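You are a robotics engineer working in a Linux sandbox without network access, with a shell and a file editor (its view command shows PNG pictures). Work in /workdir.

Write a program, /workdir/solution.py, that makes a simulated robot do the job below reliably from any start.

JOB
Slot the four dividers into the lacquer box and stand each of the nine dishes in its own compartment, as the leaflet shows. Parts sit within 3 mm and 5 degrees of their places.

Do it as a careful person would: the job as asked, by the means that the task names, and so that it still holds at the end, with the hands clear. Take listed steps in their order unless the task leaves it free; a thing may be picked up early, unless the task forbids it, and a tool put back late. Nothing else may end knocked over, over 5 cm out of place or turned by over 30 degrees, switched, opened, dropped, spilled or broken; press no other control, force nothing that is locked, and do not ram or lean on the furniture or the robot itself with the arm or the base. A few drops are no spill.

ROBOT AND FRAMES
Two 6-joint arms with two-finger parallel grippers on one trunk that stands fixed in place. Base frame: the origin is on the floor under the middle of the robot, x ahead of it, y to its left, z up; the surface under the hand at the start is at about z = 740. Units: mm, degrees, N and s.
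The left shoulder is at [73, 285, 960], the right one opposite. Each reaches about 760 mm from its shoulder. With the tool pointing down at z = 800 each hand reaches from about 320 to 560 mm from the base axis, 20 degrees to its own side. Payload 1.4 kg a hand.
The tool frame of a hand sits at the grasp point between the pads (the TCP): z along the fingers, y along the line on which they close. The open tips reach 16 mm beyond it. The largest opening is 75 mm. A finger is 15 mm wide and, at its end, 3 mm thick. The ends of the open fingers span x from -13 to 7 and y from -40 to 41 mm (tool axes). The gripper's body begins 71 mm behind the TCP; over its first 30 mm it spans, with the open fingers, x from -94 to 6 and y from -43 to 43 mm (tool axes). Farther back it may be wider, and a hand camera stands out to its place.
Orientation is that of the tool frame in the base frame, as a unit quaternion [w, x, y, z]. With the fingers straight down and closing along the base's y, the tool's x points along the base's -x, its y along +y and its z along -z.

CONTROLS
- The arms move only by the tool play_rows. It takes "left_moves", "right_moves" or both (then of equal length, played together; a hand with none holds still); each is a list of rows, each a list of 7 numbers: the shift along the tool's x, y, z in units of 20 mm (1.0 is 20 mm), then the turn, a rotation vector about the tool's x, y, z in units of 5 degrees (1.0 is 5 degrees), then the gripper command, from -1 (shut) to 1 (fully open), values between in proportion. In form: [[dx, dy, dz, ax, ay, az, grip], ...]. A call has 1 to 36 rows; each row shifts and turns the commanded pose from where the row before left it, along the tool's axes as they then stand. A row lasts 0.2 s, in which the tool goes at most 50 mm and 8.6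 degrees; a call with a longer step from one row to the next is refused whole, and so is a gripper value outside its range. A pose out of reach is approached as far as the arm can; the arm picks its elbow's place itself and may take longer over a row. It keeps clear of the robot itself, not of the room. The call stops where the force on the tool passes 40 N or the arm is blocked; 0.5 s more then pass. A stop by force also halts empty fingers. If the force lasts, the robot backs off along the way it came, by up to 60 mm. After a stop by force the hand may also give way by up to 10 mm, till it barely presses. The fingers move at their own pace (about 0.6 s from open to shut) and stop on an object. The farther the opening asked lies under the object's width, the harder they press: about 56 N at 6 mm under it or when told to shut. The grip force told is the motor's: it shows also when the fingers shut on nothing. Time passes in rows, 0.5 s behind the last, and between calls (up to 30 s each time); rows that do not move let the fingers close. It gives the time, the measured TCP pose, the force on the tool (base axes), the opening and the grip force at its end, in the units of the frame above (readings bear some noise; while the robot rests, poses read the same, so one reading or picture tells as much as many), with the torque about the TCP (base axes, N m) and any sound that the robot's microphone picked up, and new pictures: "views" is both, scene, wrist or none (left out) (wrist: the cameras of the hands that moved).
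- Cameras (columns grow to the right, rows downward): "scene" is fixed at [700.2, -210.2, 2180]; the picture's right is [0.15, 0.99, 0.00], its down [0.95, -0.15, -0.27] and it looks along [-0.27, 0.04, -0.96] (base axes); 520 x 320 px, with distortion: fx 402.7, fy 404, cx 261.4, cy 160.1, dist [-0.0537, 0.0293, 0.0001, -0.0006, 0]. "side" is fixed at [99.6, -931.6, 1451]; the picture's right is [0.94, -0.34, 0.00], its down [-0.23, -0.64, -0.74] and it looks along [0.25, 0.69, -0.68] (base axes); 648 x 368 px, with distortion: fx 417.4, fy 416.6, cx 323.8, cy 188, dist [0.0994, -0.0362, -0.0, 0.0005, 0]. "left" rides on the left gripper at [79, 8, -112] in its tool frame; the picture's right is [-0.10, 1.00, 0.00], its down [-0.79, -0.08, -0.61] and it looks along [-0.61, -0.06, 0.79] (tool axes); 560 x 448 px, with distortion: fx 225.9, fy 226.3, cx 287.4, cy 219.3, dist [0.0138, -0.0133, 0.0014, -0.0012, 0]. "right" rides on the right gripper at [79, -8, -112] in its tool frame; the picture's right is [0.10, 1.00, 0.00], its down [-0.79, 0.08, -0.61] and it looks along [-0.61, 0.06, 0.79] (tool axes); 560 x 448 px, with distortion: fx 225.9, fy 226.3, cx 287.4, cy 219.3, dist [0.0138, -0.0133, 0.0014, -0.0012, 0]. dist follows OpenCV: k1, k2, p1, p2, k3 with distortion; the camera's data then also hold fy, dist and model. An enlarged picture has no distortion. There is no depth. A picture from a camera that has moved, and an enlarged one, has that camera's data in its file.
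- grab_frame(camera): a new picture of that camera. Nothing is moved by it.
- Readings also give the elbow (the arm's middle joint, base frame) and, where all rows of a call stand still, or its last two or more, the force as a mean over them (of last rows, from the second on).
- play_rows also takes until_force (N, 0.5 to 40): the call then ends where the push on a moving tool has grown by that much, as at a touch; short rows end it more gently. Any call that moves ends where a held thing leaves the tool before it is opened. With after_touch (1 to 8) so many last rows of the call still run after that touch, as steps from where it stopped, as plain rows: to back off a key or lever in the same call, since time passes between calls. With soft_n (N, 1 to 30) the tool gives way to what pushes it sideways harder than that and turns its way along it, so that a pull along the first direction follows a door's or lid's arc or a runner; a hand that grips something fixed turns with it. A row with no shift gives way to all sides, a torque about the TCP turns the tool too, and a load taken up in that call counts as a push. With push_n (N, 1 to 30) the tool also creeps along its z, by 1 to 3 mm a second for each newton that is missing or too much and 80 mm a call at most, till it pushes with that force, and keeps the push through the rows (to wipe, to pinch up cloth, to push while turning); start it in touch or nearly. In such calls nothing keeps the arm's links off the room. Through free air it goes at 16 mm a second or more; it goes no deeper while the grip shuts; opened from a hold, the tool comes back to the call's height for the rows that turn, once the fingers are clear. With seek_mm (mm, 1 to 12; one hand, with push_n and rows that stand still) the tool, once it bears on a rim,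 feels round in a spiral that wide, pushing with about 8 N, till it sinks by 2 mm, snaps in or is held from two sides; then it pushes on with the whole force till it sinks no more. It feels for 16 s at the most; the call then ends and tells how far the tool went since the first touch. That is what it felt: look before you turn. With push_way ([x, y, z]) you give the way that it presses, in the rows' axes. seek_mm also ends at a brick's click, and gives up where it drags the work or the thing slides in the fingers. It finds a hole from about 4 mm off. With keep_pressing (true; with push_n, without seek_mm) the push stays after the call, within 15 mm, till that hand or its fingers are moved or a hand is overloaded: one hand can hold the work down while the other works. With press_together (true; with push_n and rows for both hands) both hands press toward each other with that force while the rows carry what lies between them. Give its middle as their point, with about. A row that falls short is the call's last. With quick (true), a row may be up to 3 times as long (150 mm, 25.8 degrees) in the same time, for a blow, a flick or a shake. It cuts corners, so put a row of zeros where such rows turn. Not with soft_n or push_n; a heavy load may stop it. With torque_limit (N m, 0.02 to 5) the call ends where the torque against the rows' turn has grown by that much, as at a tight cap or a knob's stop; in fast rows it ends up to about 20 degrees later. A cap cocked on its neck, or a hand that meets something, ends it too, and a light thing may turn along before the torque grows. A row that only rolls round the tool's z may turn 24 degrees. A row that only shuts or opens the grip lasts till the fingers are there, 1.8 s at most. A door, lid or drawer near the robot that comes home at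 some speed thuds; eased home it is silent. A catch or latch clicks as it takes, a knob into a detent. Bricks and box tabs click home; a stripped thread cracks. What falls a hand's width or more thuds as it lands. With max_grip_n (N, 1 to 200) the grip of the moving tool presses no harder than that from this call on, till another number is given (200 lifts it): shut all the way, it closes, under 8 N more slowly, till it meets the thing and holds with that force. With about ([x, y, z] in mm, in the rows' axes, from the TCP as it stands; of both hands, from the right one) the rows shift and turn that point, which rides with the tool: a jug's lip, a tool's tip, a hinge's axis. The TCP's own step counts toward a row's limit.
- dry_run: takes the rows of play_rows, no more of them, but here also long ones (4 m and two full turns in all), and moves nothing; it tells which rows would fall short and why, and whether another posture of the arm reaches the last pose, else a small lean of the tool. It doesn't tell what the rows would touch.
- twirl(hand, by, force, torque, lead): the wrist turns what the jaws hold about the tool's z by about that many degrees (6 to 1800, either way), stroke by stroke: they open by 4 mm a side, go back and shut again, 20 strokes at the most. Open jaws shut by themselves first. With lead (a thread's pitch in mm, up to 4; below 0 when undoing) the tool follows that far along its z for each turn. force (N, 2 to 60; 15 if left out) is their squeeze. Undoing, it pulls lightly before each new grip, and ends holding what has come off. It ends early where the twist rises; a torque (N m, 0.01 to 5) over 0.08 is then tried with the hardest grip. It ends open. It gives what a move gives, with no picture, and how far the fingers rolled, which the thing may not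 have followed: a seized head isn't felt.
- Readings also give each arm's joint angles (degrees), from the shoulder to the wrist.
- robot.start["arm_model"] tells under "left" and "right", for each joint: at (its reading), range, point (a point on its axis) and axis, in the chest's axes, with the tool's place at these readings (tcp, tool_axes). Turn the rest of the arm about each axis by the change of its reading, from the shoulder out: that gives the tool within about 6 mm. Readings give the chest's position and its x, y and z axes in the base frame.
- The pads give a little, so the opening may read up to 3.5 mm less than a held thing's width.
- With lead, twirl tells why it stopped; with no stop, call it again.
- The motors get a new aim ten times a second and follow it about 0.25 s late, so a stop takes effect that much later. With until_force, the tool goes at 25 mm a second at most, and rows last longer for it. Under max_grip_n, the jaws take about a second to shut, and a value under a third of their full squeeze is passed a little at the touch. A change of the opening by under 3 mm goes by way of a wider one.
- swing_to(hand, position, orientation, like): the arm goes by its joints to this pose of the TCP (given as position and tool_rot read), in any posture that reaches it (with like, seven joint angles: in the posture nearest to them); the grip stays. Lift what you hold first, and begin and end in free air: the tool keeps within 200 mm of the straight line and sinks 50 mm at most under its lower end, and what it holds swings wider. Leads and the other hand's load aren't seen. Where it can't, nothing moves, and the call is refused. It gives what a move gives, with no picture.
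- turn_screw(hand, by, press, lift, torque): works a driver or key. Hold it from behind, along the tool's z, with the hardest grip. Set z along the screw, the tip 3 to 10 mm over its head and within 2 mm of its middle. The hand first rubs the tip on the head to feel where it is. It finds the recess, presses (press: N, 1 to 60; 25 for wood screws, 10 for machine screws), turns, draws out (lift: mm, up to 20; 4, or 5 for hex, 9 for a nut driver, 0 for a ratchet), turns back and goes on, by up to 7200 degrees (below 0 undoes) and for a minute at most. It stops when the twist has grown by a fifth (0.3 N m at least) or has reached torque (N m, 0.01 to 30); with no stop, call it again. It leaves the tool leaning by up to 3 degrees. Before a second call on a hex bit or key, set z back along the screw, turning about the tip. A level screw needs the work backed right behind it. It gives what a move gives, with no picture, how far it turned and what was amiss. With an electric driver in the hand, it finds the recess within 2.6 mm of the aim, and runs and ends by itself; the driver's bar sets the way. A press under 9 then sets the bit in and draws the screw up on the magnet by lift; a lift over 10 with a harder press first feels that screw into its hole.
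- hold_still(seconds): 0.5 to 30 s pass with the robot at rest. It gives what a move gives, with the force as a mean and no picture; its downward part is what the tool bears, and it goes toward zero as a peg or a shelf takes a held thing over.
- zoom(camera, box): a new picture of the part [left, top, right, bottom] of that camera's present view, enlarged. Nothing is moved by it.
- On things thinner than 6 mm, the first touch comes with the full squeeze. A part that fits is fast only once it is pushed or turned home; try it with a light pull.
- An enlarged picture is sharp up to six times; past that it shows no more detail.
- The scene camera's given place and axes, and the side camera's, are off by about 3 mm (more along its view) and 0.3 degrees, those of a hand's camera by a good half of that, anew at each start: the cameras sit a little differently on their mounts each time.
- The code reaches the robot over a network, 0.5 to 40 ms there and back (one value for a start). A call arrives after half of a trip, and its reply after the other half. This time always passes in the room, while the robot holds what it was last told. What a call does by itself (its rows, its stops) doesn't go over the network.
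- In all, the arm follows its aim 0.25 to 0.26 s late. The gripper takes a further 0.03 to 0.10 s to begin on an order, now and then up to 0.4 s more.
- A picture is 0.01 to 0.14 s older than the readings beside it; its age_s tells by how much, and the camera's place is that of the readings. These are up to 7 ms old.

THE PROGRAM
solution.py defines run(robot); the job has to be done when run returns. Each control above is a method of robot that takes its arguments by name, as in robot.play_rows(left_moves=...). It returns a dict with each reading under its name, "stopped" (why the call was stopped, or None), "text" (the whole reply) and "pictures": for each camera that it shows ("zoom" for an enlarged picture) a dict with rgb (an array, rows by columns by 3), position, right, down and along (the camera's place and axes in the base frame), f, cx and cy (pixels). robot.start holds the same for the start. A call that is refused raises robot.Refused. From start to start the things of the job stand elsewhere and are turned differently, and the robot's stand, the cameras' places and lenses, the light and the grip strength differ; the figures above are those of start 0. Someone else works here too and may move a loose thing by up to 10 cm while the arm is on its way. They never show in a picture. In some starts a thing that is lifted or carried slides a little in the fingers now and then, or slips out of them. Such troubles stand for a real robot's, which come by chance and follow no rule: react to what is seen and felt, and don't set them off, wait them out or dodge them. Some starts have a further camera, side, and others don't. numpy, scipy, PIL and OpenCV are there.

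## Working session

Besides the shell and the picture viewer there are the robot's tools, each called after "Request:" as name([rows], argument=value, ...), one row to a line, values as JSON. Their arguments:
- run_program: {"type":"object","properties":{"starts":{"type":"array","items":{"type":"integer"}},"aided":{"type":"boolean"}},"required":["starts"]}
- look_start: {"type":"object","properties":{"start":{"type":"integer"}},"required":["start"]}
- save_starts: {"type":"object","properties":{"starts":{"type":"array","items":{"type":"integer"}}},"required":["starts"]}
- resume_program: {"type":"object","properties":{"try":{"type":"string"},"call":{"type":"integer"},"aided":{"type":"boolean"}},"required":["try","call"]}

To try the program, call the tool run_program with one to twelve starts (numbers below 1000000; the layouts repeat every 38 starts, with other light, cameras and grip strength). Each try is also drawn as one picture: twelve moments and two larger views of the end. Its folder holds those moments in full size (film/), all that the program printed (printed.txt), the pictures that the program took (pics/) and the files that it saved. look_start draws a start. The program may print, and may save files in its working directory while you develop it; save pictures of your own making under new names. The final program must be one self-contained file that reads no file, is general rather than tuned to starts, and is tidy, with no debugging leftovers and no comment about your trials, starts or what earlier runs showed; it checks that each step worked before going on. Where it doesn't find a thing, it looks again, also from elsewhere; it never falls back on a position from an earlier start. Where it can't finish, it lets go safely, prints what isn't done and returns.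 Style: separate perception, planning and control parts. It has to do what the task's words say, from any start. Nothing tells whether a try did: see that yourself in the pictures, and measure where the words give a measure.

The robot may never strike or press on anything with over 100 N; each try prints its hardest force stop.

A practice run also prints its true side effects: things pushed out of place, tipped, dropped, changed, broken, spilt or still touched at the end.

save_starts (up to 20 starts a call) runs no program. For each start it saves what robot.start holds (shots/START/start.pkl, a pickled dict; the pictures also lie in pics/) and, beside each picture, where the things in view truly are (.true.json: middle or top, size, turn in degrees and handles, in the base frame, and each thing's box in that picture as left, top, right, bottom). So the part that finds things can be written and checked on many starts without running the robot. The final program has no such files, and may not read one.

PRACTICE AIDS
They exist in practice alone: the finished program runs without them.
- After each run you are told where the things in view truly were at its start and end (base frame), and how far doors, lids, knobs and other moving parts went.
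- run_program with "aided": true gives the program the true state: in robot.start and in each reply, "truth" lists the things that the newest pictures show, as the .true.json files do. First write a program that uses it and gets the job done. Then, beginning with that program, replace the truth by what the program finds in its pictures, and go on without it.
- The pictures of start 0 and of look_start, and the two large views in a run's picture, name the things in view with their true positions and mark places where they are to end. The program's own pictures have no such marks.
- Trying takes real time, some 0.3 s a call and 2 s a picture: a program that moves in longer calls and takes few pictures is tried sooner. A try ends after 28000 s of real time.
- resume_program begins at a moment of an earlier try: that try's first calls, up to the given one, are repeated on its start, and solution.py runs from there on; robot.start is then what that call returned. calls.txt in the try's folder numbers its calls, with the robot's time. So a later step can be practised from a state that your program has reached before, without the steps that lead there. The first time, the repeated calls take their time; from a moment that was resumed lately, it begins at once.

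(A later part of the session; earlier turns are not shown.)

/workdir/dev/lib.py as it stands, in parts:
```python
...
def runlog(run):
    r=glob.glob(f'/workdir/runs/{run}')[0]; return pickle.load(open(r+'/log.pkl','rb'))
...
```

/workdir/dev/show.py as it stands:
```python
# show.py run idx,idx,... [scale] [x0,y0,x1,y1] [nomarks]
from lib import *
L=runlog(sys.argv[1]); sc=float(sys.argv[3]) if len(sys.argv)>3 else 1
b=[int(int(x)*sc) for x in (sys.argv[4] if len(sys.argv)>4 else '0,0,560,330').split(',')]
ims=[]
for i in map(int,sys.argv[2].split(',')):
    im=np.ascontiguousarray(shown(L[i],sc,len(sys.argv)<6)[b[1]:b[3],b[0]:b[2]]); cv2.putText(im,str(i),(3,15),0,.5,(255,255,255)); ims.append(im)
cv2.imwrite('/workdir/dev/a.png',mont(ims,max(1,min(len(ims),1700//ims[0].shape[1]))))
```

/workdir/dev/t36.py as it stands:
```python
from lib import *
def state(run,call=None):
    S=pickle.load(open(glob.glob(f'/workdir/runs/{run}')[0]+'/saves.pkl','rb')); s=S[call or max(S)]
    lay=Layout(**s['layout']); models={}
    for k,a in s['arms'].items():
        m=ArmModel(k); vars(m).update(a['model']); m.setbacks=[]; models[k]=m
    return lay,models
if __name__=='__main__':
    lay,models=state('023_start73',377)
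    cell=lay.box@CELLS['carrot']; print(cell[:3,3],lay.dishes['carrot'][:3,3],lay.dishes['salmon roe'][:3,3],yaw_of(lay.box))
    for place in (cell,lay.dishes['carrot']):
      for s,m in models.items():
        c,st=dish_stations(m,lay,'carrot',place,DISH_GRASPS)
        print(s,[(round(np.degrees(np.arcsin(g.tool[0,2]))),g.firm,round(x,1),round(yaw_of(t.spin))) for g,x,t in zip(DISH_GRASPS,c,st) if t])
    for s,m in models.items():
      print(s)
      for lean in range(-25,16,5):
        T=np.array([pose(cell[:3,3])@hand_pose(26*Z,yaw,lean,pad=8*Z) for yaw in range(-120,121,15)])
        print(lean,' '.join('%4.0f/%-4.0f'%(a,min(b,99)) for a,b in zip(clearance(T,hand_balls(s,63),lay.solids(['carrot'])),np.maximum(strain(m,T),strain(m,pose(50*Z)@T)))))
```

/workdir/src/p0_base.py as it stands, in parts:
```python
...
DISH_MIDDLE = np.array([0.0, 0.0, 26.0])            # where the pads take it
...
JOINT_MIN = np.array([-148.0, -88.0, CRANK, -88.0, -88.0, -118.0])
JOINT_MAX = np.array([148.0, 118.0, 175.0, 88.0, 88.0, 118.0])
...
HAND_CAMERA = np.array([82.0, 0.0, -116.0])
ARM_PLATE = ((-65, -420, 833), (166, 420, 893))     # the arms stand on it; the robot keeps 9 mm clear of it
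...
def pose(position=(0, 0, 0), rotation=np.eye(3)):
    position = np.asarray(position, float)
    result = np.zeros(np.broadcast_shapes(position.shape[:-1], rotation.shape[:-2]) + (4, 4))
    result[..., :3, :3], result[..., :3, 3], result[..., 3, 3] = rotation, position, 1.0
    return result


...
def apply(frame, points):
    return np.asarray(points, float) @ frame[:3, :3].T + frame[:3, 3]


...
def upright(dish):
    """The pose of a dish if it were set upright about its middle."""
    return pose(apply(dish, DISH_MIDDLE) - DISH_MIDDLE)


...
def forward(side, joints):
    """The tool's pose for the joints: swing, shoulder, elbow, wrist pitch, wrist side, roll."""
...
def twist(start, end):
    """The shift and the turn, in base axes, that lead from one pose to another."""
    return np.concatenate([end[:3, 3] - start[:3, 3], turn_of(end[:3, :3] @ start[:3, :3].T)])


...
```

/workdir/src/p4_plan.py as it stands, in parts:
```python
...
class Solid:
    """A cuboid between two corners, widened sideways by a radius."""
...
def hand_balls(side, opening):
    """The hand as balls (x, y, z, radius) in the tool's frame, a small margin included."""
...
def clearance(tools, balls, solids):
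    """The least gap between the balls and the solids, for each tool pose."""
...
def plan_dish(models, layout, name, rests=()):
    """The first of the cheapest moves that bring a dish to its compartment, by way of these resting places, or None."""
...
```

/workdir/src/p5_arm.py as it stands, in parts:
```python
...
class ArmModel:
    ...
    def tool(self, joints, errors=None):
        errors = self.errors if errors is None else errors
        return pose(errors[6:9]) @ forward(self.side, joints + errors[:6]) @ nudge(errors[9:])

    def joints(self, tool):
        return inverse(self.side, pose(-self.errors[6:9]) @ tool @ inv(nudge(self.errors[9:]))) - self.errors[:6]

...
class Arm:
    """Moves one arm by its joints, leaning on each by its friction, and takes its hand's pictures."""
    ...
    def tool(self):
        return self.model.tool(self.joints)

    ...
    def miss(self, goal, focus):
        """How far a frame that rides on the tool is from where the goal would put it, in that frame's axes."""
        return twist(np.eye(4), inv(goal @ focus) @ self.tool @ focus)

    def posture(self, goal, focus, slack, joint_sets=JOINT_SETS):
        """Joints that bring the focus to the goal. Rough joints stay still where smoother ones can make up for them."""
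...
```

```bash
cd /workdir && grep -n "FETCH_DISH lotus root c360" -B3 -A26 runs/045_start131/printed.txt | cut -c1-175; cd dev; python3 show.py 045_start131 109,110 1.5
```

```text
535-EXAMINE lotus root c357
536- STRAY #109 lotus root [403.59  76.58 773.  ] (array([413.51,  74.74, 778.52]), 33, array([-0.53,  0.11,  0.84])) None None
537- PLAN spin 32 left lean 5 cost 6.3 firm 1 yaw -72 at [ 0.  0. 26.] via None
538:FETCH_DISH lotus root c360
539-   #110 c362 dish 0.57/139 [-0.99 -4.07  1.46 -3.97  1.61 -0.8 ]
540-   #110 c362 dish 0.55/139 [-0.31 -3.81  0.83 -3.78  1.67 -0.7 ]
541-   #110 c362 dish 0.54/140 [ 0.31 -3.55  1.88 -4.51  1.84 -0.71]
542-   #110 c362 dish 0.51/140 [-1.98 -3.64  0.25 -3.43  1.3  -1.37]
543-   #110 c362 dish 0.55/139 [-2.08 -2.69 -0.85  1.51 -3.21 -0.39]
544-   #110 c362 dish 0.39/140 [ 0.31  0.75 -0.15  1.71 -0.75  0.28]
545-   #110 c362 dish 0.54/140 [-0.45 -1.49  0.76 -4.24  1.91 -0.74]
546-   #110 c362 dish 0.41/160 [ 0.67 -1.51  0.9  -1.02  1.77  1.29]
547-   #110 c362 dish 0.53/140 [-3.7   0.04 -1.79 -1.09  0.61 -0.6 ]
548-      step [-1.45  2.59  0.   -3.01  0.    1.19] miss [12.78 -0.48  2.86 -0.1  -0.96  0.26] F [-1. -1.  1.]
549-      step [ 0.21  0.09 -0.08  0.12 -0.71 -0.  ] miss [12.71 -1.34  2.07 -0.71 -1.12  0.35] F [-1.  0.  1.]
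550-      step [ 0.02  0.1  -0.11 -0.02 -0.08 -0.  ] miss [13.15 -1.32  1.66 -0.76 -1.17  0.36] F [-1. -0.  2.]
551-      step [ 0.02  0.07 -0.04 -0.01 -0.02 -0.08] miss [13.08 -1.31  1.31 -0.77 -1.15  0.29] F [-2.  0.  1.]
552-      step [-0.01  0.11 -0.19  0.22  0.02 -0.  ] miss [13.19 -1.33  1.1  -0.83 -1.03  0.24] F [-0. -2.  2.]
553-      step [  0.19   3.61   3.21 -11.11  -1.21  -0.19] miss [25.87  4.46  3.31  0.33 -5.16  1.2 ] F [-1. -3.  1.]
554-      step [-0.18  0.48 -0.43  0.79  0.03  0.37] miss [24.62  1.43  1.77 -0.17 -4.52  1.21] F [ 0. -3.  1.]
555-      step [-0.    0.02 -0.28  0.72 -0.02  0.12] miss [23.95  0.89  1.99 -0.43 -4.15  1.21] F [ 1. -3.  0.]
556-      step [ 0.    0.1  -0.39  0.7   0.02  0.  ] miss [23.71  0.8   1.96 -0.62 -3.8   1.11] F [-1. -2.  1.]
557-      step [-0.03 -0.3   1.37 -2.11 -0.12 -0.12] miss [23.26 -0.05  1.95 -0.21 -4.75  1.21] F [-0. -3. -1.]
558-   grip 0 -> 31.4
559-   grip 63.0 -> 63.4
560-TROUBLE c374 the fingers missed the lotus root dish [405.  47. 801.] 63.4
561-Setback: the fingers missed the lotus root dish
562-SURVEY #111 c387 box [459.53  47.75] 3.0 bars 0 + 4 dishes 9 placed 6 leaflet True |ches[-0.9  0.5] |blac[0.4 1.3] |egg [0.  1.1] |praw[-1.8  1.1] |fish[0.4 0.2] |kelp[-2.
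563-SEARCH_DISH lotus root c387
564-EXAMINE lotus root c397
```

View /workdir/dev/a.png

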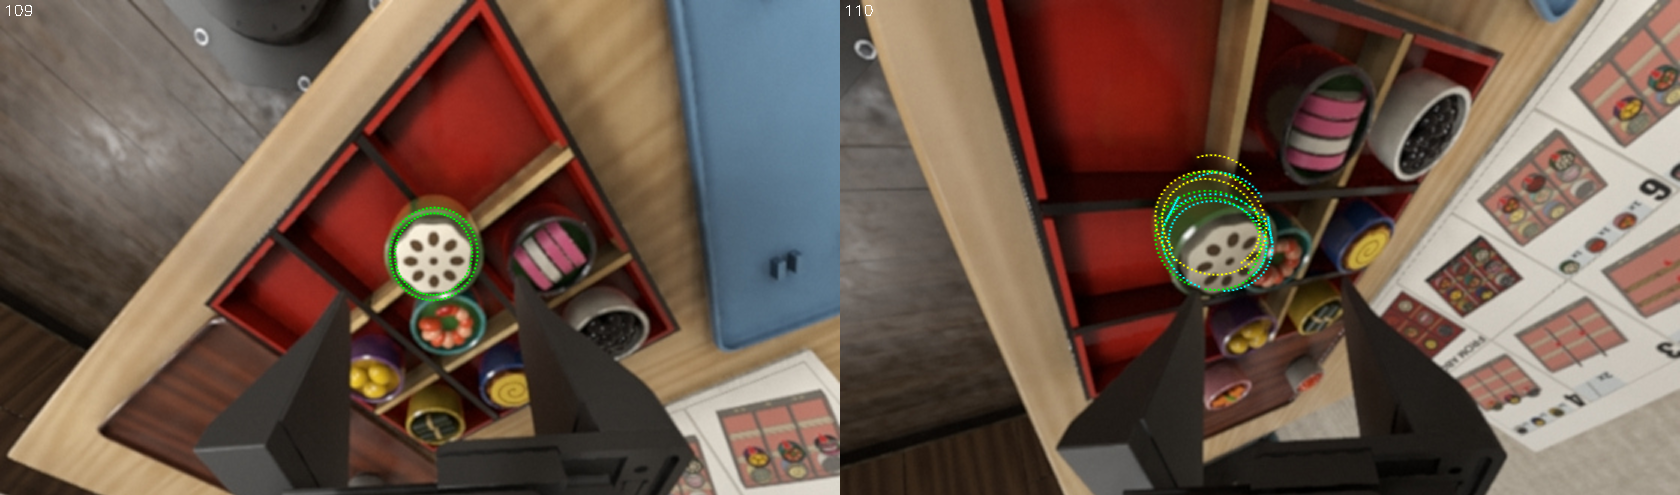

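```bash
cd /workdir && ls runs/045_start131 | head; sed -n 358,376p runs/045_start131/calls.txt | cut -c1-300; cd dev; python3 - <<'EOF'
from lib import *
L=runlog('045_start131'); print(L[110]['joints'],JOINT_MIN,JOINT_MAX, L[110]['errors']['left'])
EOF
sed -n 120,163p ../src/p0_base.py
```

```text
calls.txt
film
film.png
log.pkl
pics
printed.txt
saves.pkl
solution.py
358 649.6 s swing_to
359 656.6 s play_rows
360 656.6 s grab_frame
361 674.9 s play_rows
362 674.9 s grab_frame
363 677.0 s play_rows
364 678.8 s play_rows
365 680.5 s play_rows
366 682.3 s play_rows
367 684.0 s play_rows
368 686.6 s play_rows
369 688.7 s play_rows
370 691.1 s play_rows
371 693.2 s play_rows
372 695.4 s play_rows
373 696.8 s play_rows
374 697.9 s play_rows
375 701.9 s play_rows
376 702.6 s swing_to
[-39.98  21.42 119.3    7.1   11.6  -33.9 ] [-148.    -88.     13.76  -88.    -88.   -118.  ] [148. 118. 175.  88.  88. 118.] [-0.23 -0.45  0.43 -1.93  1.23  1.5  -9.25 -0.41 -2.64 -0.13 -0.01 -0.47  0.02  0.12 -0.03]
    return vectors / (np.linalg.norm(vectors, axis=-1, keepdims=True) + 1e-12)


def circle(count):
    angles = np.arange(count) * 2 * np.pi / count
    return np.stack([np.cos(angles), np.sin(angles), 0 * angles], -1)


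def forward(side, joints):
    """The tool's pose for the joints: swing, shoulder, elbow, wrist pitch, wrist side, roll."""
    swing, shoulder, elbow, pitch, sideways, roll = joints
    links = np.radians([shoulder, shoulder + elbow - CRANK, shoulder + elbow + pitch])
    lengths = np.array([UPPER_ARM, FOREARM, WRIST])
    plane, nod, tip, spin = turn([Z * swing, Y * (shoulder + elbow + pitch - 180), X * sideways, Z * roll])
    wrist = ARM_ROOT[side] + plane @ [SHOULDER + lengths @ np.sin(links), 0, lengths @ np.cos(links)]
    rotation = plane @ nod @ tip @ spin @ TOOL_DOWN
    return pose(wrist + rotation @ WRIST_TO_TCP, rotation)


def inverse(side, tool):
    """The joints for one or many tool poses; NaN where the arm is too short."""
    wrist = tool[..., :3, 3] - tool[..., :3, :3] @ WRIST_TO_TCP - ARM_ROOT[side]
    swing = np.arctan2(wrist[..., 1], wrist[..., 0])
    hand = turn(-np.degrees(swing)[..., None] * Z) @ tool[..., :3, :3] @ TOOL_DOWN
    nod = np.arctan2(hand[..., 0, 2], hand[..., 2, 2])
    sideways = -np.arcsin(np.clip(hand[..., 1, 2], -1, 1))
    roll = np.arctan2(hand[..., 1, 0], hand[..., 1, 1])
    out = np.hypot(wrist[..., 0], wrist[..., 1]) - SHOULDER + WRIST * np.sin(nod)
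    up = wrist[..., 2] + WRIST * np.cos(nod)
    cosine = (out ** 2 + up ** 2 - UPPER_ARM ** 2 - FOREARM ** 2) / (2 * UPPER_ARM * FOREARM)
    bend = np.arccos(np.where(np.abs(cosine) <= 1, cosine, np.nan))
    shoulder = np.arctan2(out, up) - np.arctan2(FOREARM * np.sin(bend), UPPER_ARM + FOREARM * np.cos(bend))
    elbow = bend + np.radians(CRANK)
    return np.degrees(np.stack([swing, shoulder, elbow, nod - shoulder - elbow + np.pi, sideways, roll], -1))


def twist(start, end):
    """The shift and the turn, in base axes, that lead from one pose to another."""
    return np.concatenate([end[:3, 3] - start[:3, 3], turn_of(end[:3, :3] @ start[:3, :3].T)])


def joint_jacobian(place, joints):
    here = place(joints)
    return np.stack([twist(here, place(joints + 0.01 * axis)) for axis in np.eye(6)], 1) / 0.01
```

```bash
cd /workdir/dev && sed -n 14,62p ../src/p0_base.py; cat resume.py; cat > t83.py <<'EOF'
from t36 import *
L=runlog('045_start131'); e=L[110]; lay,models=state('045_start131',360); m=models['left']
f=e['fits'][0]; d=apply(f['pose'],DISH_MIDDLE)-apply(f['guess'],DISH_MIDDLE)
mv=plan_dish(models,lay,'lotus root'); print(mv.pick.way)
hold=mv.pick.spin@mv.grasp.tool; goal=upright(f['pose'])@hold
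print(twist(pose(mv.pick.way)@upright(lay.dishes['lotus root'])@hold,e['tool']))
for s in (1,.6,0):
    T=pose(s*mv.pick.way)@goal; j=m.joints(T); R=forward('left',j)
    print(s,j,apply(R,HAND_CAMERA),clearance(R[None],hand_balls('left',63),[Solid(np.eye(4),*ARM_PLATE)]))
EOF
python3 t83.py
```

```text
from scipy.sparse.csgraph import dijkstra
from scipy.spatial.transform import Rotation

# ======================================================================================================
# The parts, the robot and plain geometry
# ======================================================================================================

TABLE_Z, TRAY_Z = 740.0, 744.0
WORK_AREA = ((60, -720), (980, 620))
WALL_Y = 660.0                              # the wall on the robot's left is no nearer than this

# The box's frame lies in the middle of its underside, with x toward the back row.
BOX_OUTER, BOX_INNER, BOX_LINER = 122.55, 119.2, 115.7
BOX_TOP, BOX_FLOOR = 30.0, 7.0
SLOT_AT, SLOT_HALF = 39.5, 2.8

# A divider's frame lies in the middle of its lower edge, with x along it.
BAR_HALF, BAR_SIDE, BAR_TOP = 118.5, 2.5, 23.0
NOTCH_MOUTH = 4.9
BAR_CLIP = ((78, -7, 0), (100, 7, 9))       # the tray holds each end in such a clip

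# A dish's frame lies in the middle of its foot.
DISH_RADIUS, DISH_MOUTH, DISH_RIM, DISH_TOP = 25.7, 22.7, 35.5, 40.0
DISH_HIP, DISH_FOOT = (24.3, 7.7), (19.0, 0.2)      # radius and height of the wall's lower edge and of the foot ring
DISH_MIDDLE = np.array([0.0, 0.0, 26.0])            # where the pads take it
DISH_WEIGHT = 0.8
FALLEN = 8.0                                        # tilted by more than this, it does not stand on its foot

# The leaflet's frame lies in the middle of its lower edge, with x toward its back.
LEAFLET_HALF, LEAFLET_LENGTH, LEAFLET_LEAN = 210.0, 297.0, 27.0

# The arm: first axis, shoulder offset, upper arm, forearm (with its crank), wrist link and wrist centre to TCP.
ARM_ROOT = {"left": np.array([60.0, 300.0, 960.0]), "right": np.array([60.0, -300.0, 960.0])}
SHOULDER, UPPER_ARM, FOREARM, CRANK, WRIST = 20.0, 264.0, 252.24, 13.76, 74.0
WRIST_TO_TCP = np.array([44.0, 0.0, 166.33])
JOINT_MIN = np.array([-148.0, -88.0, CRANK, -88.0, -88.0, -118.0])
JOINT_MAX = np.array([148.0, 118.0, 175.0, 88.0, 88.0, 118.0])
TOOL_DOWN = np.diag([-1.0, 1.0, -1.0])
FULL_OPENING = 75.0
HAND_CAMERA = np.array([82.0, 0.0, -116.0])
ARM_PLATE = ((-65, -420, 833), (166, 420, 893))     # the arms stand on it; the robot keeps 9 mm clear of it

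# A finger in sections, from its tip up: z, least x and thickness. Its edge toward the camera is straight.
FINGER = np.array([[16, -6, 3], [0, -22, 6], [-20, -45, 12], [-45, -95, 21], [-57, -95, 24]], float)
FINGER_FRONT = 6.5

X, Y, Z = np.eye(3)
inv = np.linalg.inv

import os
_init=Job.__init__
def _resumed(self,robot):
    robot.start=robot.hold_still(seconds=0.5); _init(self,robot)
    self.layout=Layout(**SAVED['layout']); self.arm=self.arms[SAVED['side']]; self.calibrated=True
    for k,d in SAVED['arms'].items():
        d=dict(d); vars(self.arms[k].model).update(d.pop('model')); vars(self.arms[k]).update(d)
Job.__init__=_resumed; Job.fold_arms=lambda s:None
[ 0.  0. 50.]
[ 0.12  0.59  0.62  0.01 -0.19  0.24]
1 [-40.52  20.92 119.68   7.44  11.65 -33.57] [327.5  174.49 907.12] [50.]
0.6 [-40.52  23.78 121.23   3.03  11.65 -33.57] [327.47 174.52 887.03] [50.]
0 [-40.52  28.6  122.9   -3.46  11.65 -33.57] [327.41 174.57 856.88] [50.]
```

```bash
cd /workdir/dev && cat >> t83.py <<'EOF'
A=Arm.__new__(Arm); A.model=m; A.side='left'; focus=pose(8*Z,mv.grasp.tool[:3,:3].T)
A.joints=e['joints']+[-1.45,2.59,0,-3.01,0,1.19]
for f in e['fits']:
    g=pose(.6*mv.pick.way)@upright(f['pose'])@hold
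    print(A.miss(g,focus),A.posture(g,focus,(5,2,7,2,3,3))-A.joints, m.joints(g)-A.joints)
EOF
python3 t83.py | tail -9; grep -n "TROUBLE c334" -B8 -A6 ../runs/045_start131/printed.txt | cut -c1-200
```

```text
[12.8  -0.45  2.86 -0.1  -0.96  0.26] [ 0.68  0.6   0.    1.46  0.68 -0.28] [ 0.91 -0.23  1.93 -1.07  0.06 -0.87]
[12.4  -0.4   3.72 -0.1  -0.96  0.26] [ 0.7   0.75  0.    1.19  0.63 -0.33] [ 0.91 -0.01  1.78 -1.13  0.06 -0.87]
[12.09 -0.2   4.55 -0.1  -0.96  0.26] [ 0.7   0.91  0.    0.96  0.6  -0.35] [ 0.89  0.19  1.67 -1.23  0.07 -0.85]
[11.82 -0.22  4.58 -0.1  -0.96  0.26] [ 0.69  0.91  0.    0.91  0.59 -0.35] [ 0.88  0.22  1.6  -1.19  0.08 -0.84]
[17.14 -0.57  4.28 -0.1  -0.96  0.26] [ 1.29  0.    2.41 -1.57  0.   -1.14] [ 1.34 -0.34  2.87 -1.97 -0.18 -1.23]
[13.21 -6.29  7.68 -0.1  -0.96  0.26] [ 1.73  1.17  0.    0.    0.   -1.37] [ 1.92  0.66  1.03 -1.26 -0.5  -1.72]
[12.49 -0.3   3.49 -0.1  -0.96  0.26] [ 0.68  0.72  0.    1.27  0.65 -0.3 ] [ 0.89 -0.07  1.83 -1.13  0.07 -0.85]
[11.24 -3.3   3.53 -0.1  -0.96  0.26] [ 1.16  0.51  0.    0.93  0.   -0.83] [ 1.19  0.03  1.18 -0.63 -0.1  -1.11]
[18.06 -0.99  9.3  -0.1  -0.96  0.26] [ 1.35  1.75  0.    0.74  0.52 -0.71] [ 1.68  0.62  2.69 -2.83 -0.37 -1.52]
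523-   #105 c328 dish 0.96/153 [-1.6  -3.77  2.26 -0.27 -0.22  0.02]
524-      step [-0.58  2.73  1.82 -4.08  0.24  0.55] miss [-0.08  0.44 -1.71 -0.13  0.29  0.02] F [0. 0. 1.]
525-      step [-0.19  4.79  1.82 -6.5  -0.01 -0.09] miss [ 0.06 -0.67 -1.97 -0.13  0.41 -0.25] F [ 3.  1. -1.]
526-   #106 c331 dish 0.87/156 [ 1.63 -1.09 -1.21  0.12 -0.3   0.05]
527-   grip 0 -> 50.2
528-      step [ 0.09 -7.2  -4.02 10.99  0.1   0.29] miss [-1.02  1.29  0.75  0.12  0.06 -0.09] F [ 1.  0. -1.]
529-DELIVER_DISH lotus root c333
530-   !! 334 {} stopped in row 20 (right hand): the held thing left the tool; the commanded pose is now the measured one
531:TROUBLE c334 the right arm was stopped: stopped in row 20 (right hand): the held thing left the tool; the command [377. 118. 832.] 25.7
532-Setback: the right arm was stopped: stopped in row 20 (right hand): the held thing left the tool; the commanded pose is now the measured one
533-SURVEY #107 c347 box [459.34  47.32] 3.1 bars 0 + 4 dishes 9 placed 6 leaflet True |ches[-0.7  0.6] |egg [0.2 1.1] |blac[0.5 1.4] |lotu[ 24.9 -46.8] |fish[0.6 0.9] |praw[-1.5  1. ] |kelp[-2.2  0.1
534-SEARCH_DISH lotus root c347
535-EXAMINE lotus root c357
536- STRAY #109 lotus root [403.59  76.58 773.  ] (array([413.51,  74.74, 778.52]), 33, array([-0.53,  0.11,  0.84])) None None
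537- PLAN spin 32 left lean 5 cost 6.3 firm 1 yaw -72 at [ 0.  0. 26.] via None
```

```bash
cd /workdir && for r in runs/0[2-4]*; do n=$(grep -c "STRAY" $r/printed.txt 2>/dev/null); t=$(grep "STRAY" $r/printed.txt 2>/dev/null| grep -vc "None None$"); d=$(grep -c "^DROP" $r/printed.txt 2>/dev/null); [ "$t" != "0" ] && echo -n "${r#runs/}:$n/$t/$d:$(grep -c '^All div' $r/printed.txt) "; done; echo; ls -t dev/t*.py | head -40 | xargs grep -l "fit_stray" | xargs ls -lt | head; grep -h STRAY runs/033*/printed.txt | head -3; du -sh runs; df -h . | tail -1
```

```text
025_start39:39/39/6:0 025_start42:44/44/7:0 025_start47:26/26/4:1 027_start45:3/3/3:1 027_start50:6/6/3:1 027_start53:34/34/2:0 027_start73:4/4/3:1 028_start54:2/2/0:1 028_start59:1/1/0:1 028_start71:1/1/0:1 028_start72:39/39/0:0 034_start104:1/1/0:1 034_start49:1/1/0:1 034_start57:2/2/0:1 034_start63:1/1/0:1 034_start64:3/3/0:1 034_start72:12/12/0:0 034_start83:56/56/0:1 036_start120:2/2/0:0 042_start72:2/2/0:1 043_start120:7/7/0:0 043_start50:1/1/0:0 043_start62:1/1/0:0 043_start66:1/1/0:0 044_start110:1/1/0:0 044_start120:1/1/0:0 044_start34:9/9/0:0 044_start66:1/1/0:0 044_start72:1/1/0:0 044_start82:1/1/0:0 
-rw-r--r-- 1 agent agent  865 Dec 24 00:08 dev/t80.py
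-rw-r--r-- 1 agent agent 6171 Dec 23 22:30 dev/trace.py
-rw-r--r-- 1 agent agent 1172 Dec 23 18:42 dev/t53.py
-rw-r--r-- 1 agent agent 1425 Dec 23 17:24 dev/t46.py
13G	runs
/dev/vda        252G   14G   68G  18% /
```

```bash
cd /workdir && cat dev/t53.py; sed -n 150,224p src/p3_survey.py; sed -n 1,58p src/p1_edges.py; grep -h STRAY runs/027*/printed.txt | head -12 | cut -c1-220
```

```text
from lib import *
import re
src=open('/workdir/src/p3_survey.py').read()
a=src.index('def fit_stray_dish'); b=src.index('def find_free_spots')
exec(src[a:b].replace("    return fit.pose if fits[0]","    print('  share %.2f/%d -> %.2f overlap %.2f tilt %d->%d'%(fits[0].share,fits[0].count,fit.share,overlap(fit.pose),tilt_of(fits[0].pose),tilt_of(fit.pose)),apply(fit.pose,centre).round(),end=' ')\n    return fit.pose if fits[0]"))
for r in sorted(glob.glob('/workdir/runs/027*')+glob.glob('/workdir/runs/025*'))[int(sys.argv[1])::2]:
    L=pickle.load(open(r+'/log.pkl','rb')); n=0
    for l in open(r+'/printed.txt'):
        m=re.match(r' STRAY #(\d+) ([a-z ]+) \[([^\]]*)\].*\[([^\]]*)\] (\d+)$',l.rstrip())
        if not m: continue
        n+=1
        if n>16: break
        if int(m[5])>80 and m[2]!="fish cake": continue
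        i=int(m[1]); p=np.array(m[3].split(),float); T=np.array(m[4].split(','),float)
        print(r[-11:],i,m[2],'REAL' if np.linalg.norm(p-T)<45 else 'false',T,m[5],end='')
        f=fit_stray_dish(unpack(L[i]),m[2],p,747 if np.abs(apply(inv(L[i]['box']),p)[:2]).max()<122 else 742); print('ok' if f is not None else 'None',flush=True)
        kind = "plain" if looks_plain(view, fits["plain"].pose) else "black"
        if fits[kind].holds(0.55) and all(distance(fits[kind].pose, other) > 20 for _, other in bars):
            bars.append((kind, fits[kind].pose))
    return bars


def looks_plain(view, bar):
    top = apply(bar, np.linspace((-100, 0, BAR_TOP), (100, 0, BAR_TOP), 40))
    red, green, blue = np.median(view.colours(view.project(top)[None])[0], 0)
    return green > 1.1 * blue + 8


def ring_looks(chart):
    """For each cell, the mean colour and its spread in each ring round it."""
    radius = np.hypot(*chart.offsets(DISH_RINGS[-1]))
    layers = np.dstack([chart.rgb, (chart.rgb ** 2).sum(-1)])
    rings = np.stack([chart.mean_under(layers, (radius >= inner) & (radius < outer))
                      for inner, outer in zip(DISH_RINGS, DISH_RINGS[1:])], 2)
    rings[..., 3] = np.sqrt(np.maximum(rings[..., 3] - (rings[..., :3] ** 2).sum(-1), 0))
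    return rings


def dish_likeness(chart):
    """For each dish and cell, how alike the rings round the cell are to that dish, whatever the light."""
    def pattern(rings):
        level = rings[..., :3].mean((-1, -2), keepdims=True) * np.float32([1, 1, 1, 0])
        flat = (rings - level).reshape(rings.shape[:-2] + (-1,))
        return flat / np.hypot(np.linalg.norm(flat, axis=-1, keepdims=True), 20)

    seen, flaw = pattern(ring_looks(chart)), 0.6 * np.maximum(0.55 - roundness(chart), 0)
    return {name: seen @ pattern(np.float32(look)) - flaw for name, look in DISH_LOOKS.items()}


def roundness(chart):
    """For each cell, how well the edges at a lip's distance run round it, from -1 to 1."""
    along_x, along_y = np.gradient(chart.rgb, axis=(0, 1))
    strength = (along_x ** 2 + along_y ** 2).sum(-1) + 20
    doubled = [(along_x ** 2 - along_y ** 2).sum(-1) / strength, 2 * (along_x * along_y).sum(-1) / strength]
    x, y = chart.offsets(DISH_RADIUS + 2)
    lip, bearing = np.abs(np.hypot(x, y) - (DISH_RADIUS + DISH_MOUTH) / 2) < 2.5, np.arctan2(y, x)
    return sum(cv2.filter2D(part, -1, lip * wave(2 * bearing) / lip.sum()) for part, wave in zip(doubled, (np.cos, np.sin)))


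def find_dishes(view, box):
    """The pose of each dish that can be seen standing."""
    chart = Chart(view, TRAY_Z - 2 + DISH_RIM, 1.6)
    sightings = [(score[cell], name, chart.places[cell])
                 for name, score in dish_likeness(chart).items() for cell in chart.peaks(score, 0.8, 20)[:4]]
    dishes = {}
    for _, name, rim in sorted(sightings, key=lambda sighting: -sighting[0]):
        sunk = np.abs(apply(inv(box), rim)[:2]).max() < BOX_OUTER
        if sunk:
            rim = view.on_plane(view.project(rim), TABLE_Z + BOX_FLOOR + DISH_RIM)[0]
        place = rim - Z * DISH_RIM
        if name not in dishes and all(np.linalg.norm(place - other[:3, 3]) > 45 for other in dishes.values()):
            fit = fit_shape(view, partial(dish_outline, sunk=sunk), pose(place), (1.5, 1.5, 0.01, 0.01, 0.01, 0.01))
            if fit.holds(0.5):
                dishes[name] = fit.pose
    return dishes


def glaze_likeness(rgb, name):
    """How alike these colours are to the glaze of a dish, from 0 to 1."""
    red, green, blue = np.moveaxis(np.log((rgb + 12) / np.add(DISH_GLAZES[name], 12)), -1, 0)
    return np.exp(-8 * (red - green) ** 2 - 5.5 * (green - blue) ** 2 - (red + green + blue) ** 2 / 9)


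def find_glaze(view, name):
    """Places where the glaze of a dish shows in a patch of its size, the likeliest first."""
    chart = Chart(view, TABLE_Z + BOX_FLOOR + DISH_RADIUS, 3.0)
    glaze, radius = glaze_likeness(chart.rgb, name), np.hypot(*chart.offsets(45))
    score = chart.mean_under(glaze, radius < DISH_RADIUS) - 1.5 * chart.mean_under(glaze, np.abs(radius - 39) < 6)
    return [chart.places[cell] for cell in chart.peaks(score, 0.12, 30)]


# ======================================================================================================
# Perception: pictures, and shapes fitted to their edges
# ======================================================================================================

class View:
    """A picture with its camera. The pose is the given one until a better one is put in its place."""

    def __init__(self, picture):
        self.rgb = picture["rgb"].astype(np.float32)
        self.smooth = cv2.GaussianBlur(self.rgb, (0, 0), 0.7)
        self.size = np.array(self.rgb.shape[1::-1])
        left, _, right = np.linalg.svd(np.column_stack([picture["right"], picture["down"], picture["along"]]))
        self.pose = self.given = pose(picture["position"], left @ right)
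        self.focal = np.array([picture["f"], picture.get("fy", picture["f"])])
        self.centre = np.array([picture["cx"], picture["cy"]])
        self.distortion = np.asarray(picture.get("dist", np.zeros(5)), float)
        self.hidden = np.zeros(self.rgb.shape[:2], np.uint8)

    def project(self, points):
        local = (np.asarray(points, float) - self.pose[:3, 3]) @ self.pose[:3, :3]
        x, y = np.moveaxis(local[..., :2] / np.maximum(local[..., 2:], 0.5), -1, 0)
        k1, k2, p1, p2, k3 = self.distortion
        r2 = x * x + y * y
        gain = 1 + r2 * (k1 + r2 * (k2 + r2 * k3))
        bent = np.stack([x * gain + 2 * p1 * x * y + p2 * (r2 + 2 * x * x),
                         y * gain + 2 * p2 * x * y + p1 * (r2 + 2 * y * y)], -1)
        return np.where((r2 < 3)[..., None], bent, np.stack([x, y], -1)) * self.focal + self.centre

    def on_plane(self, pixels, height):
        """Where the rays through these pixels meet a level plane."""
        flat = (np.asarray(pixels, float).reshape(-1, 1, 2) - self.centre) / self.focal
        flat = cv2.undistortPoints(flat, np.eye(3), self.distortion).reshape(-1, 2)
        rays = np.column_stack([flat, np.ones(len(flat))]) @ self.pose[:3, :3].T
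        return self.pose[:3, 3] + rays * ((height - self.pose[2, 3]) / rays[:, 2:])

    def shows(self, pixels, hidden=None):
        inside = ((pixels >= 2) & (pixels <= self.size - 3)).all(-1)
        column, row = np.moveaxis(np.clip(np.rint(pixels), 0, self.size - 1).astype(int), -1, 0)
        return inside & ((self.hidden if hidden is None else hidden)[row, column] == 0)

    def colours(self, pixels, image=None):
        return cv2.remap(self.smooth if image is None else image, pixels.astype(np.float32), None,
                         cv2.INTER_LINEAR, borderMode=cv2.BORDER_REPLICATE)

    def covered(self, solids, margin=3):
        """The part of the picture that these convex solids cover."""
        mask = np.zeros_like(self.hidden)
        for corners in solids:
            ahead = corners[(corners - self.pose[:3, 3]) @ self.pose[:3, 2] > 8]
            if len(ahead) > 2:
                outline = cv2.convexHull(np.rint(self.project(ahead)).astype(np.int32))
                cv2.fillConvexPoly(mask, outline, 1)
                cv2.polylines(mask, [outline], True, 1, 2 * margin)
        return mask


# An edge sample is four vectors: its place, the edge's direction, the side toward which the colour measure
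# grows, and that measure as weights on red, green and blue. ANY_CHANGE takes every change of colour.
 STRAY #79 black bean [408.   40.  772.7] (array([418.85,  40.53, 777.57]), 59, array([0.85, 0.15, 0.51])) [426.0, 42.0, 774.0] 57
 STRAY #109 egg roll [339.  100.  772.7] (array([339.92, 103.46, 772.7 ]), 91, array([-1.  , -0.01, -0.02])) [346.0, 103.0, 772.0] 89
 STRAY #129 kelp roll [438.  -53.  772.7] (array([437.51, -54.14, 772.7 ]), 91, array([ 0.03, -1.  , -0.02])) [444.0, -52.0, 772.0] 89
 STRAY #74 egg roll [ 429.75 -188.08  768.  ] (array([ 430.11, -184.41,  753.66]), 9, array([-0.08, -0.14,  0.99])) [426.0, -192.0, 764.0] 0
 STRAY #76 kelp roll [ 470.92 -248.98  768.  ] (array([ 467.62, -250.64,  763.91]), 1, array([-0.01,  0.01,  1.  ])) [467.0, -252.0, 764.0] 0
 STRAY #99 kelp roll [390.    7.  772.7] (array([386.59,   9.15, 772.7 ]), 89, array([ 1.  , -0.04,  0.02])) [384.0, 5.0, 772.0] 89
 STRAY #133 chestnut [390.    1.  772.7] (array([386.86,   4.09, 777.26]), 81, array([0.99, 0.06, 0.15])) [382.0, -1.0, 772.0] 89
 STRAY #156 salmon roe [360.  -89.  772.7] (array([358.92, -94.25, 772.7 ]), 92, array([-0.11, -0.99, -0.03])) [357.0, -97.0, 772.0] 89
 STRAY #160 salmon roe [360.  -89.  772.7] (array([355.09, -95.78, 772.7 ]), 91, array([ 0.02, -1.  , -0.02])) [353.0, -99.0, 772.0] 89
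 STRAY #72 egg roll [342.  -50.  772.7] (array([343.45, -51.27, 772.7 ]), 89, array([0.01, 1.  , 0.02])) [344.0, -51.0, 772.0] 89
 STRAY #100 fish cake [ 266.19 -105.87  773.  ] None [267.0, -105.0, 772.0] 89
 STRAY #101 fish cake [ 266.19 -105.87  773.  ] None [267.0, -105.0, 772.0] 89
```

```bash
cd /workdir/dev && cat > t84.py <<'EOF'
import glob,re,sys
n=0;runs=0
for r in sorted(glob.glob('/workdir/runs/0[2-9]*')):
    if int(r.split('/')[-1][:3])<int(sys.argv[1]): continue
    try: T=open(r+'/printed.txt').read().split('\n')
    except: continue
    runs+=1; what=None
    for i,l in enumerate(T):
        if l.startswith(('FETCH_','DELIVER_')): what=l
        if l.startswith('TROUBLE') and ('left the tool' in l or 'not come up' in l):
            st=next((m for m in T[i:i+12] if 'STRAY' in m),'')
            g=re.search(r'\(array\(\[(.*?)\]\), (\d+)',st)
            print(r.split('/')[-1],what,(re.search(r'row \d+',l) or [''])[0],l[l.rindex('['):],'->',g and ([round(float(x)) for x in g[1].split(',')],g[2]),'OK' if any(m.startswith('All div') for m in T) else 'FAIL')
print(runs)
EOF
python3 t84.py 23
```

```text
023_start44 DELIVER_DISH egg roll c260 row 16 [499. -53. 831.] 18.6 -> None FAIL
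023_start56 DELIVER_DISH chestnut c334 row 11 [ 430. -179.  833.] 20.3 -> None FAIL
023_start56 DELIVER_DISH salmon roe c409 row 13 [288. -70. 829.] 20.0 -> None FAIL
023_start60 FETCH_DISH egg roll c297 row 11 [ 659. -198.  830.] 18.5 -> None OK
024_start56 FETCH_DISH fish cake c202 row 10 [ 436. -416.  828.] 17.3 -> None FAIL
024_start56 FETCH_DISH chestnut c272 row 13 [ 393. -123.  835.] 20.4 -> None FAIL
025_start39 FETCH_DISH fish cake c571 row 9 [ 563. -552.  829.] 18.4 -> ([563, -550, 758], '1') FAIL
025_start39 DELIVER_DISH salmon roe c770 row 8 [ 684. -446.  878.] 20.5 -> ([284, 15, 783], '87') FAIL
026_start50 DELIVER_DISH kelp roll c237 row 15 [367. -27. 828.] 13.4 -> None FAIL
026_start72 FETCH_BAR black c114 row 11 [434. 313. 825.] 0.0 -> None FAIL
027_start50 FETCH_BAR plain c94 row 9 [462. 314. 825.] 0.0 -> None OK
027_start50 FETCH_DISH egg roll c223  [ 427. -194.  827.] 27.9 -> ([430, -184, 754], '9') OK
027_start50 FETCH_DISH egg roll c223 row 1 [ 427. -194.  827.] 9.9 -> ([430, -184, 754], '9') OK
027_start50 FETCH_DISH salmon roe c608 row 6 [ 362. -103.  814.] 21.2 -> ([355, -96, 773], '91') OK
028_start54 DELIVER_DISH salmon roe c358 row 10 [ 484. -270.  831.] 20.6 -> ([443, -352, 762], '0') OK
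028_start71 FETCH_DISH prawn c273 row 10 [ 493. -273.  828.] 14.5 -> ([494, -272, 762], '0') OK
028_start72 FETCH_DISH fish cake c320  [ 738. -512.  847.] 0.6 -> ([791, -533, 753], '5') FAIL
028_start72 FETCH_DISH prawn c356 row 11 [ 326. -234.  823.] 20.4 -> ([789, -532, 754], '4') FAIL
034_start104 FETCH_DISH kelp roll c248 row 9 [ 555. -550.  828.] 16.6 -> ([622, -560, 761], '1') OK
034_start64 FETCH_DISH lotus root c349 row 11 [ 451. -322.  828.] 17.0 -> ([455, -364, 768], '90') OK
034_start64 FETCH_DISH lotus root c399 row 10 [330.  84. 835.] 15.8 -> ([332, 75, 767], '0') OK
034_start83 DELIVER_DISH fish cake c330 row 8 [ 434. -361.  774.] 22.6 -> ([408, -354, 762], '156') OK
034_start83 DELIVER_DISH fish cake c502 row 19 [ 313. -601.  918.] 25.9 -> ([264, -452, 768], '90') OK
034_start83 DELIVER_DISH fish cake c541 row 13 [ 371. -309.  840.] 31.0 -> ([331, -385, 765], '16') OK
034_start83 FETCH_DISH fish cake c567 row 11 [ 333. -386.  824.] 15.8 -> ([337, -382, 757], '68') OK
035_start119 FETCH_DISH black bean c240 row 10 [ 413. -578.  830.] 12.2 -> ([413, -579, 762], '0') OK
043_start34 DELIVER_BAR black c172 row 10 [419. -11. 828.] 0.0 -> None FAIL
045_start127 FETCH_DISH black bean c262 row 10 [395.  54. 834.] 17.2 -> ([394, 57, 767], '0') OK
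045_start127 FETCH_DISH egg roll c318 row 12 [ 545. -150.  828.] 20.5 -> ([543, -177, 764], '55') OK
045_start131 DELIVER_DISH lotus root c333 row 20 [377. 118. 832.] 25.7 -> ([414, 75, 779], '33') FAIL
045_start132 FETCH_DISH kelp roll c295 row 13 [ 318. -323.  828.] 20.4 -> ([318, -322, 762], '0') OK
045_start133 DELIVER_DISH kelp roll c268 row 11 [ 438. -271.  825.] 21.1 -> ([394, -331, 762], '0') OK
115
```

```bash
cd /workdir && grep -n "TROUBLE" -B4 runs/045_start136/printed.txt | cut -c1-150 | head -32; grep -n "FETCH_BAR" -A6 runs/045_start136/printed.txt | sed -n 33,40p | cut -c1-150;  grep -n "TROUBLE.*carrot" -B12 runs/045_start132/printed.txt | cut -c1-150 | grep -v "dish 0\.[0-3]"
```

```text
26-FETCH_BAR plain c63
27- PLAN spin 0 left lean 45 cost 9.2 firm 1 yaw 0 at [-62.   0.  17.] via None
28- PLAN spin 0 left lean 45 cost 9.1 firm 1 yaw 0 at [-62.   0.  17.] via None
29-   #18 c65 bar 0.93/269 [ 0.16 -0.09  0.03  0.02 -0.   -0.01]
30:TROUBLE c65 the hand's camera does not show the plain divider where it was [558. 130. 833.] 74.9
--
33-FETCH_BAR plain c78
34- PLAN spin 0 left lean 45 cost 9.2 firm 1 yaw 0 at [-62.   0.  17.] via None
35- PLAN spin 0 left lean 45 cost 9.1 firm 1 yaw 0 at [-62.   0.  17.] via None
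36-   #20 c80 bar 0.93/276 [ 0.86  0.44 -0.05  0.02 -0.01  0.11]
37:TROUBLE c80 the hand's camera does not show the plain divider where it was [557. 131. 833.] 74.9
--
40-FETCH_BAR plain c93
41- PLAN spin 0 left lean 45 cost 9.2 firm 1 yaw 0 at [-62.   0.  17.] via None
42- PLAN spin 0 left lean 45 cost 9.1 firm 1 yaw 0 at [-62.   0.  17.] via None
43-   #22 c95 bar 0.94/272 [ 1.22  0.6  -0.61  0.01 -0.03  0.27]
44:TROUBLE c95 the hand's camera does not show the plain divider where it was [557. 131. 832.] 74.9
--
47-FETCH_BAR plain c108
48- PLAN spin 0 left lean 45 cost 9.2 firm 1 yaw 0 at [-62.   0.  17.] via None
49- PLAN spin 0 left lean 45 cost 9.1 firm 1 yaw 0 at [-62.   0.  17.] via None
50-   #24 c110 bar 0.91/265 [ 2.75 -0.51 -0.66  0.01 -0.03  0.45]
51:TROUBLE c110 the hand's camera does not show the plain divider where it was [557. 130. 832.] 74.9
58-   #27 c127 bar 0.89/329 [ 2.17 -0.92  0.   -0.   -0.    0.29]
59-      step [-0.19  6.81  0.02 -6.09  0.    0.23] miss [-0.18 -0.87 -1.81  0.27  0.61 -0.19] F [ 3.  0. -2.]
60-      step [-0.02  4.2  -0.01 -4.    0.51 -0.01] miss [ 0.74  0.2  -0.99  0.68  0.7   0.13] F [ 1. -1.  0.]
--
128:FETCH_BAR plain c174
129- PLAN spin 0 left lean 10 cost 1.0 firm 1 yaw 0 at [-62.   0.  17.] via None
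130-   #42 c176 bar 0.95/285 [ 0.47  1.67 -1.19  0.02  0.   -0.11]
131-   #43 c178 bar 1.00/329 [ 0.01  0.79 -0.   -0.    0.    0.  ]
498-      step [-0.07 -0.15  0.36 -0.51  0.03  0.12] miss [ 2.6  -1.14 13.72 -0.07 -0.26 -0.05] F [-2. -0.  9.]
499-      step [-0.02  0.24 -0.46  0.52 -0.02 -0.21] miss [ 2.72 -1.2  13.94  0.06  0.03 -0.29] F [-3. -1.  7.]
500-      step [ 0.   -0.23  0.35 -0.45  0.01 -0.18] miss [ 3.01 -1.11 14.07 -0.01 -0.28 -0.46] F [-2.  0.  8.]
501-   #133 c449 dish 0.51/155 [ 0.15 -0.    1.25  0.   -0.43 -0.  ]
502-   #133 c449 dish 0.51/155 [ 0.07 -0.    1.12  0.   -0.37 -0.  ]
503-   #133 c449 dish 0.50/155 [ 0.1  -0.    1.81  0.   -0.24  0.  ]
504-   #133 c449 dish 0.52/155 [ 0.06 -0.    0.94  0.   -0.37 -0.  ]
505-   #133 c449 dish 0.52/155 [ 0.08 -0.    1.3   0.   -0.37  0.  ]
506-   #133 c449 dish 0.51/155 [ 0.07 -0.    1.12  0.   -0.37 -0.  ]
507-   #133 c449 dish 0.52/155 [ 0.07 -0.    1.11  0.   -0.39 -0.  ]
508-   #133 c449 dish 0.50/155 [ 0.03 -0.    0.36  0.   -0.43 -0.  ]
510:TROUBLE c449 the hand's camera does not show the carrot dish where it was [ 370. -126.  794.] 49.8
--
527-      step [-0.03  0.51 -0.77  0.71  0.06  0.11] miss [-0.32  1.21 15.01 -0.56  0.44  0.1 ] F [-3. -1.  9.]
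528-      step [ 0.03 -0.32  0.69 -0.9  -0.07  0.29] miss [-0.17  1.13 14.37 -0.15  0.19  0.4 ] F [-0.  1. 10.]
529-      step [-0.1   0.17 -0.31  0.4   0.1  -0.09] miss [-0.01  0.94 14.48 -0.35  0.38  0.23] F [-4. -2.  8.]
530-   #136 c473 dish 0.49/155 [-0.05 -0.   -0.51 -0.    0.3  -0.  ]
531-   #136 c473 dish 0.50/155 [-0.03 -0.   -0.4  -0.    0.34 -0.  ]
532-   #136 c473 dish 0.48/155 [ 0.01 -0.    0.15  0.    0.17 -0.  ]
533-   #136 c473 dish 0.50/155 [-0.04 -0.   -0.62 -0.    0.36 -0.  ]
534-   #136 c473 dish 0.50/155 [-0.02 -0.   -0.19 -0.    0.32 -0.  ]
535-   #136 c473 dish 0.50/155 [-0.03 -0.   -0.4  -0.    0.35 -0.  ]
536-   #136 c473 dish 0.51/155 [-0.03 -0.   -0.39 -0.    0.35 -0.  ]
537-   #136 c473 dish 0.52/155 [-0.08 -0.   -1.15 -0.    0.35 -0.  ]
538-   #136 c473 dish 0.49/154 [ 0.06 -0.    0.8   0.   -0.03 -0.  ]
539:TROUBLE c473 the hand's camera does not show the carrot dish where it was [ 368. -121.  792.] 49.8
--
556-      step [-0.07  0.32 -0.48  0.51 -0.08  0.28] miss [ 1.9  -0.74 10.72  0.59 -0.47  0.17] F [-1. -0.  6.]
557-      step [-0.12  0.43 -0.72  0.78  0.1   0.02] miss [ 1.5  -0.86 10.81  1.06 -0.66  0.06] F [-1. -0.  7.]
558-      step [ 0.19 -0.86  1.5  -1.89 -0.1  -0.82] miss [ 2.16 -1.06 10.34  0.04 -0.33 -0.52] F [1. 0. 6.]
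559-   #139 c497 dish 0.45/98 [ 0.12 -0.    0.35  0.    0.07  0.  ]
560-   #139 c497 dish 0.46/98 [ 0.03 -0.    0.29  0.    0.19  0.  ]
561-   #139 c497 dish 0.40/100 [-0.01 -0.   -0.48  0.   -0.14  0.  ]
562-   #139 c497 dish 0.46/98 [ 0.02 -0.    0.09  0.    0.11  0.  ]
563-   #139 c497 dish 0.41/98 [ 0.03 -0.    0.28  0.    0.21  0.  ]
564-   #139 c497 dish 0.45/98 [ 0.03 -0.    0.32  0.    0.19  0.  ]
565-   #139 c497 dish 0.43/98 [ 0.02 -0.    0.28  0.    0.17  0.  ]
566-   #139 c497 dish 0.40/98 [ 0.01 -0.   -0.3   0.    0.    0.  ]
567-   #139 c497 dish 0.42/100 [-0.   -0.   -0.19  0.   -0.03  0.  ]
568:TROUBLE c497 the hand's camera does not show the carrot dish where it was [ 371. -126.  788.] 49.6
```

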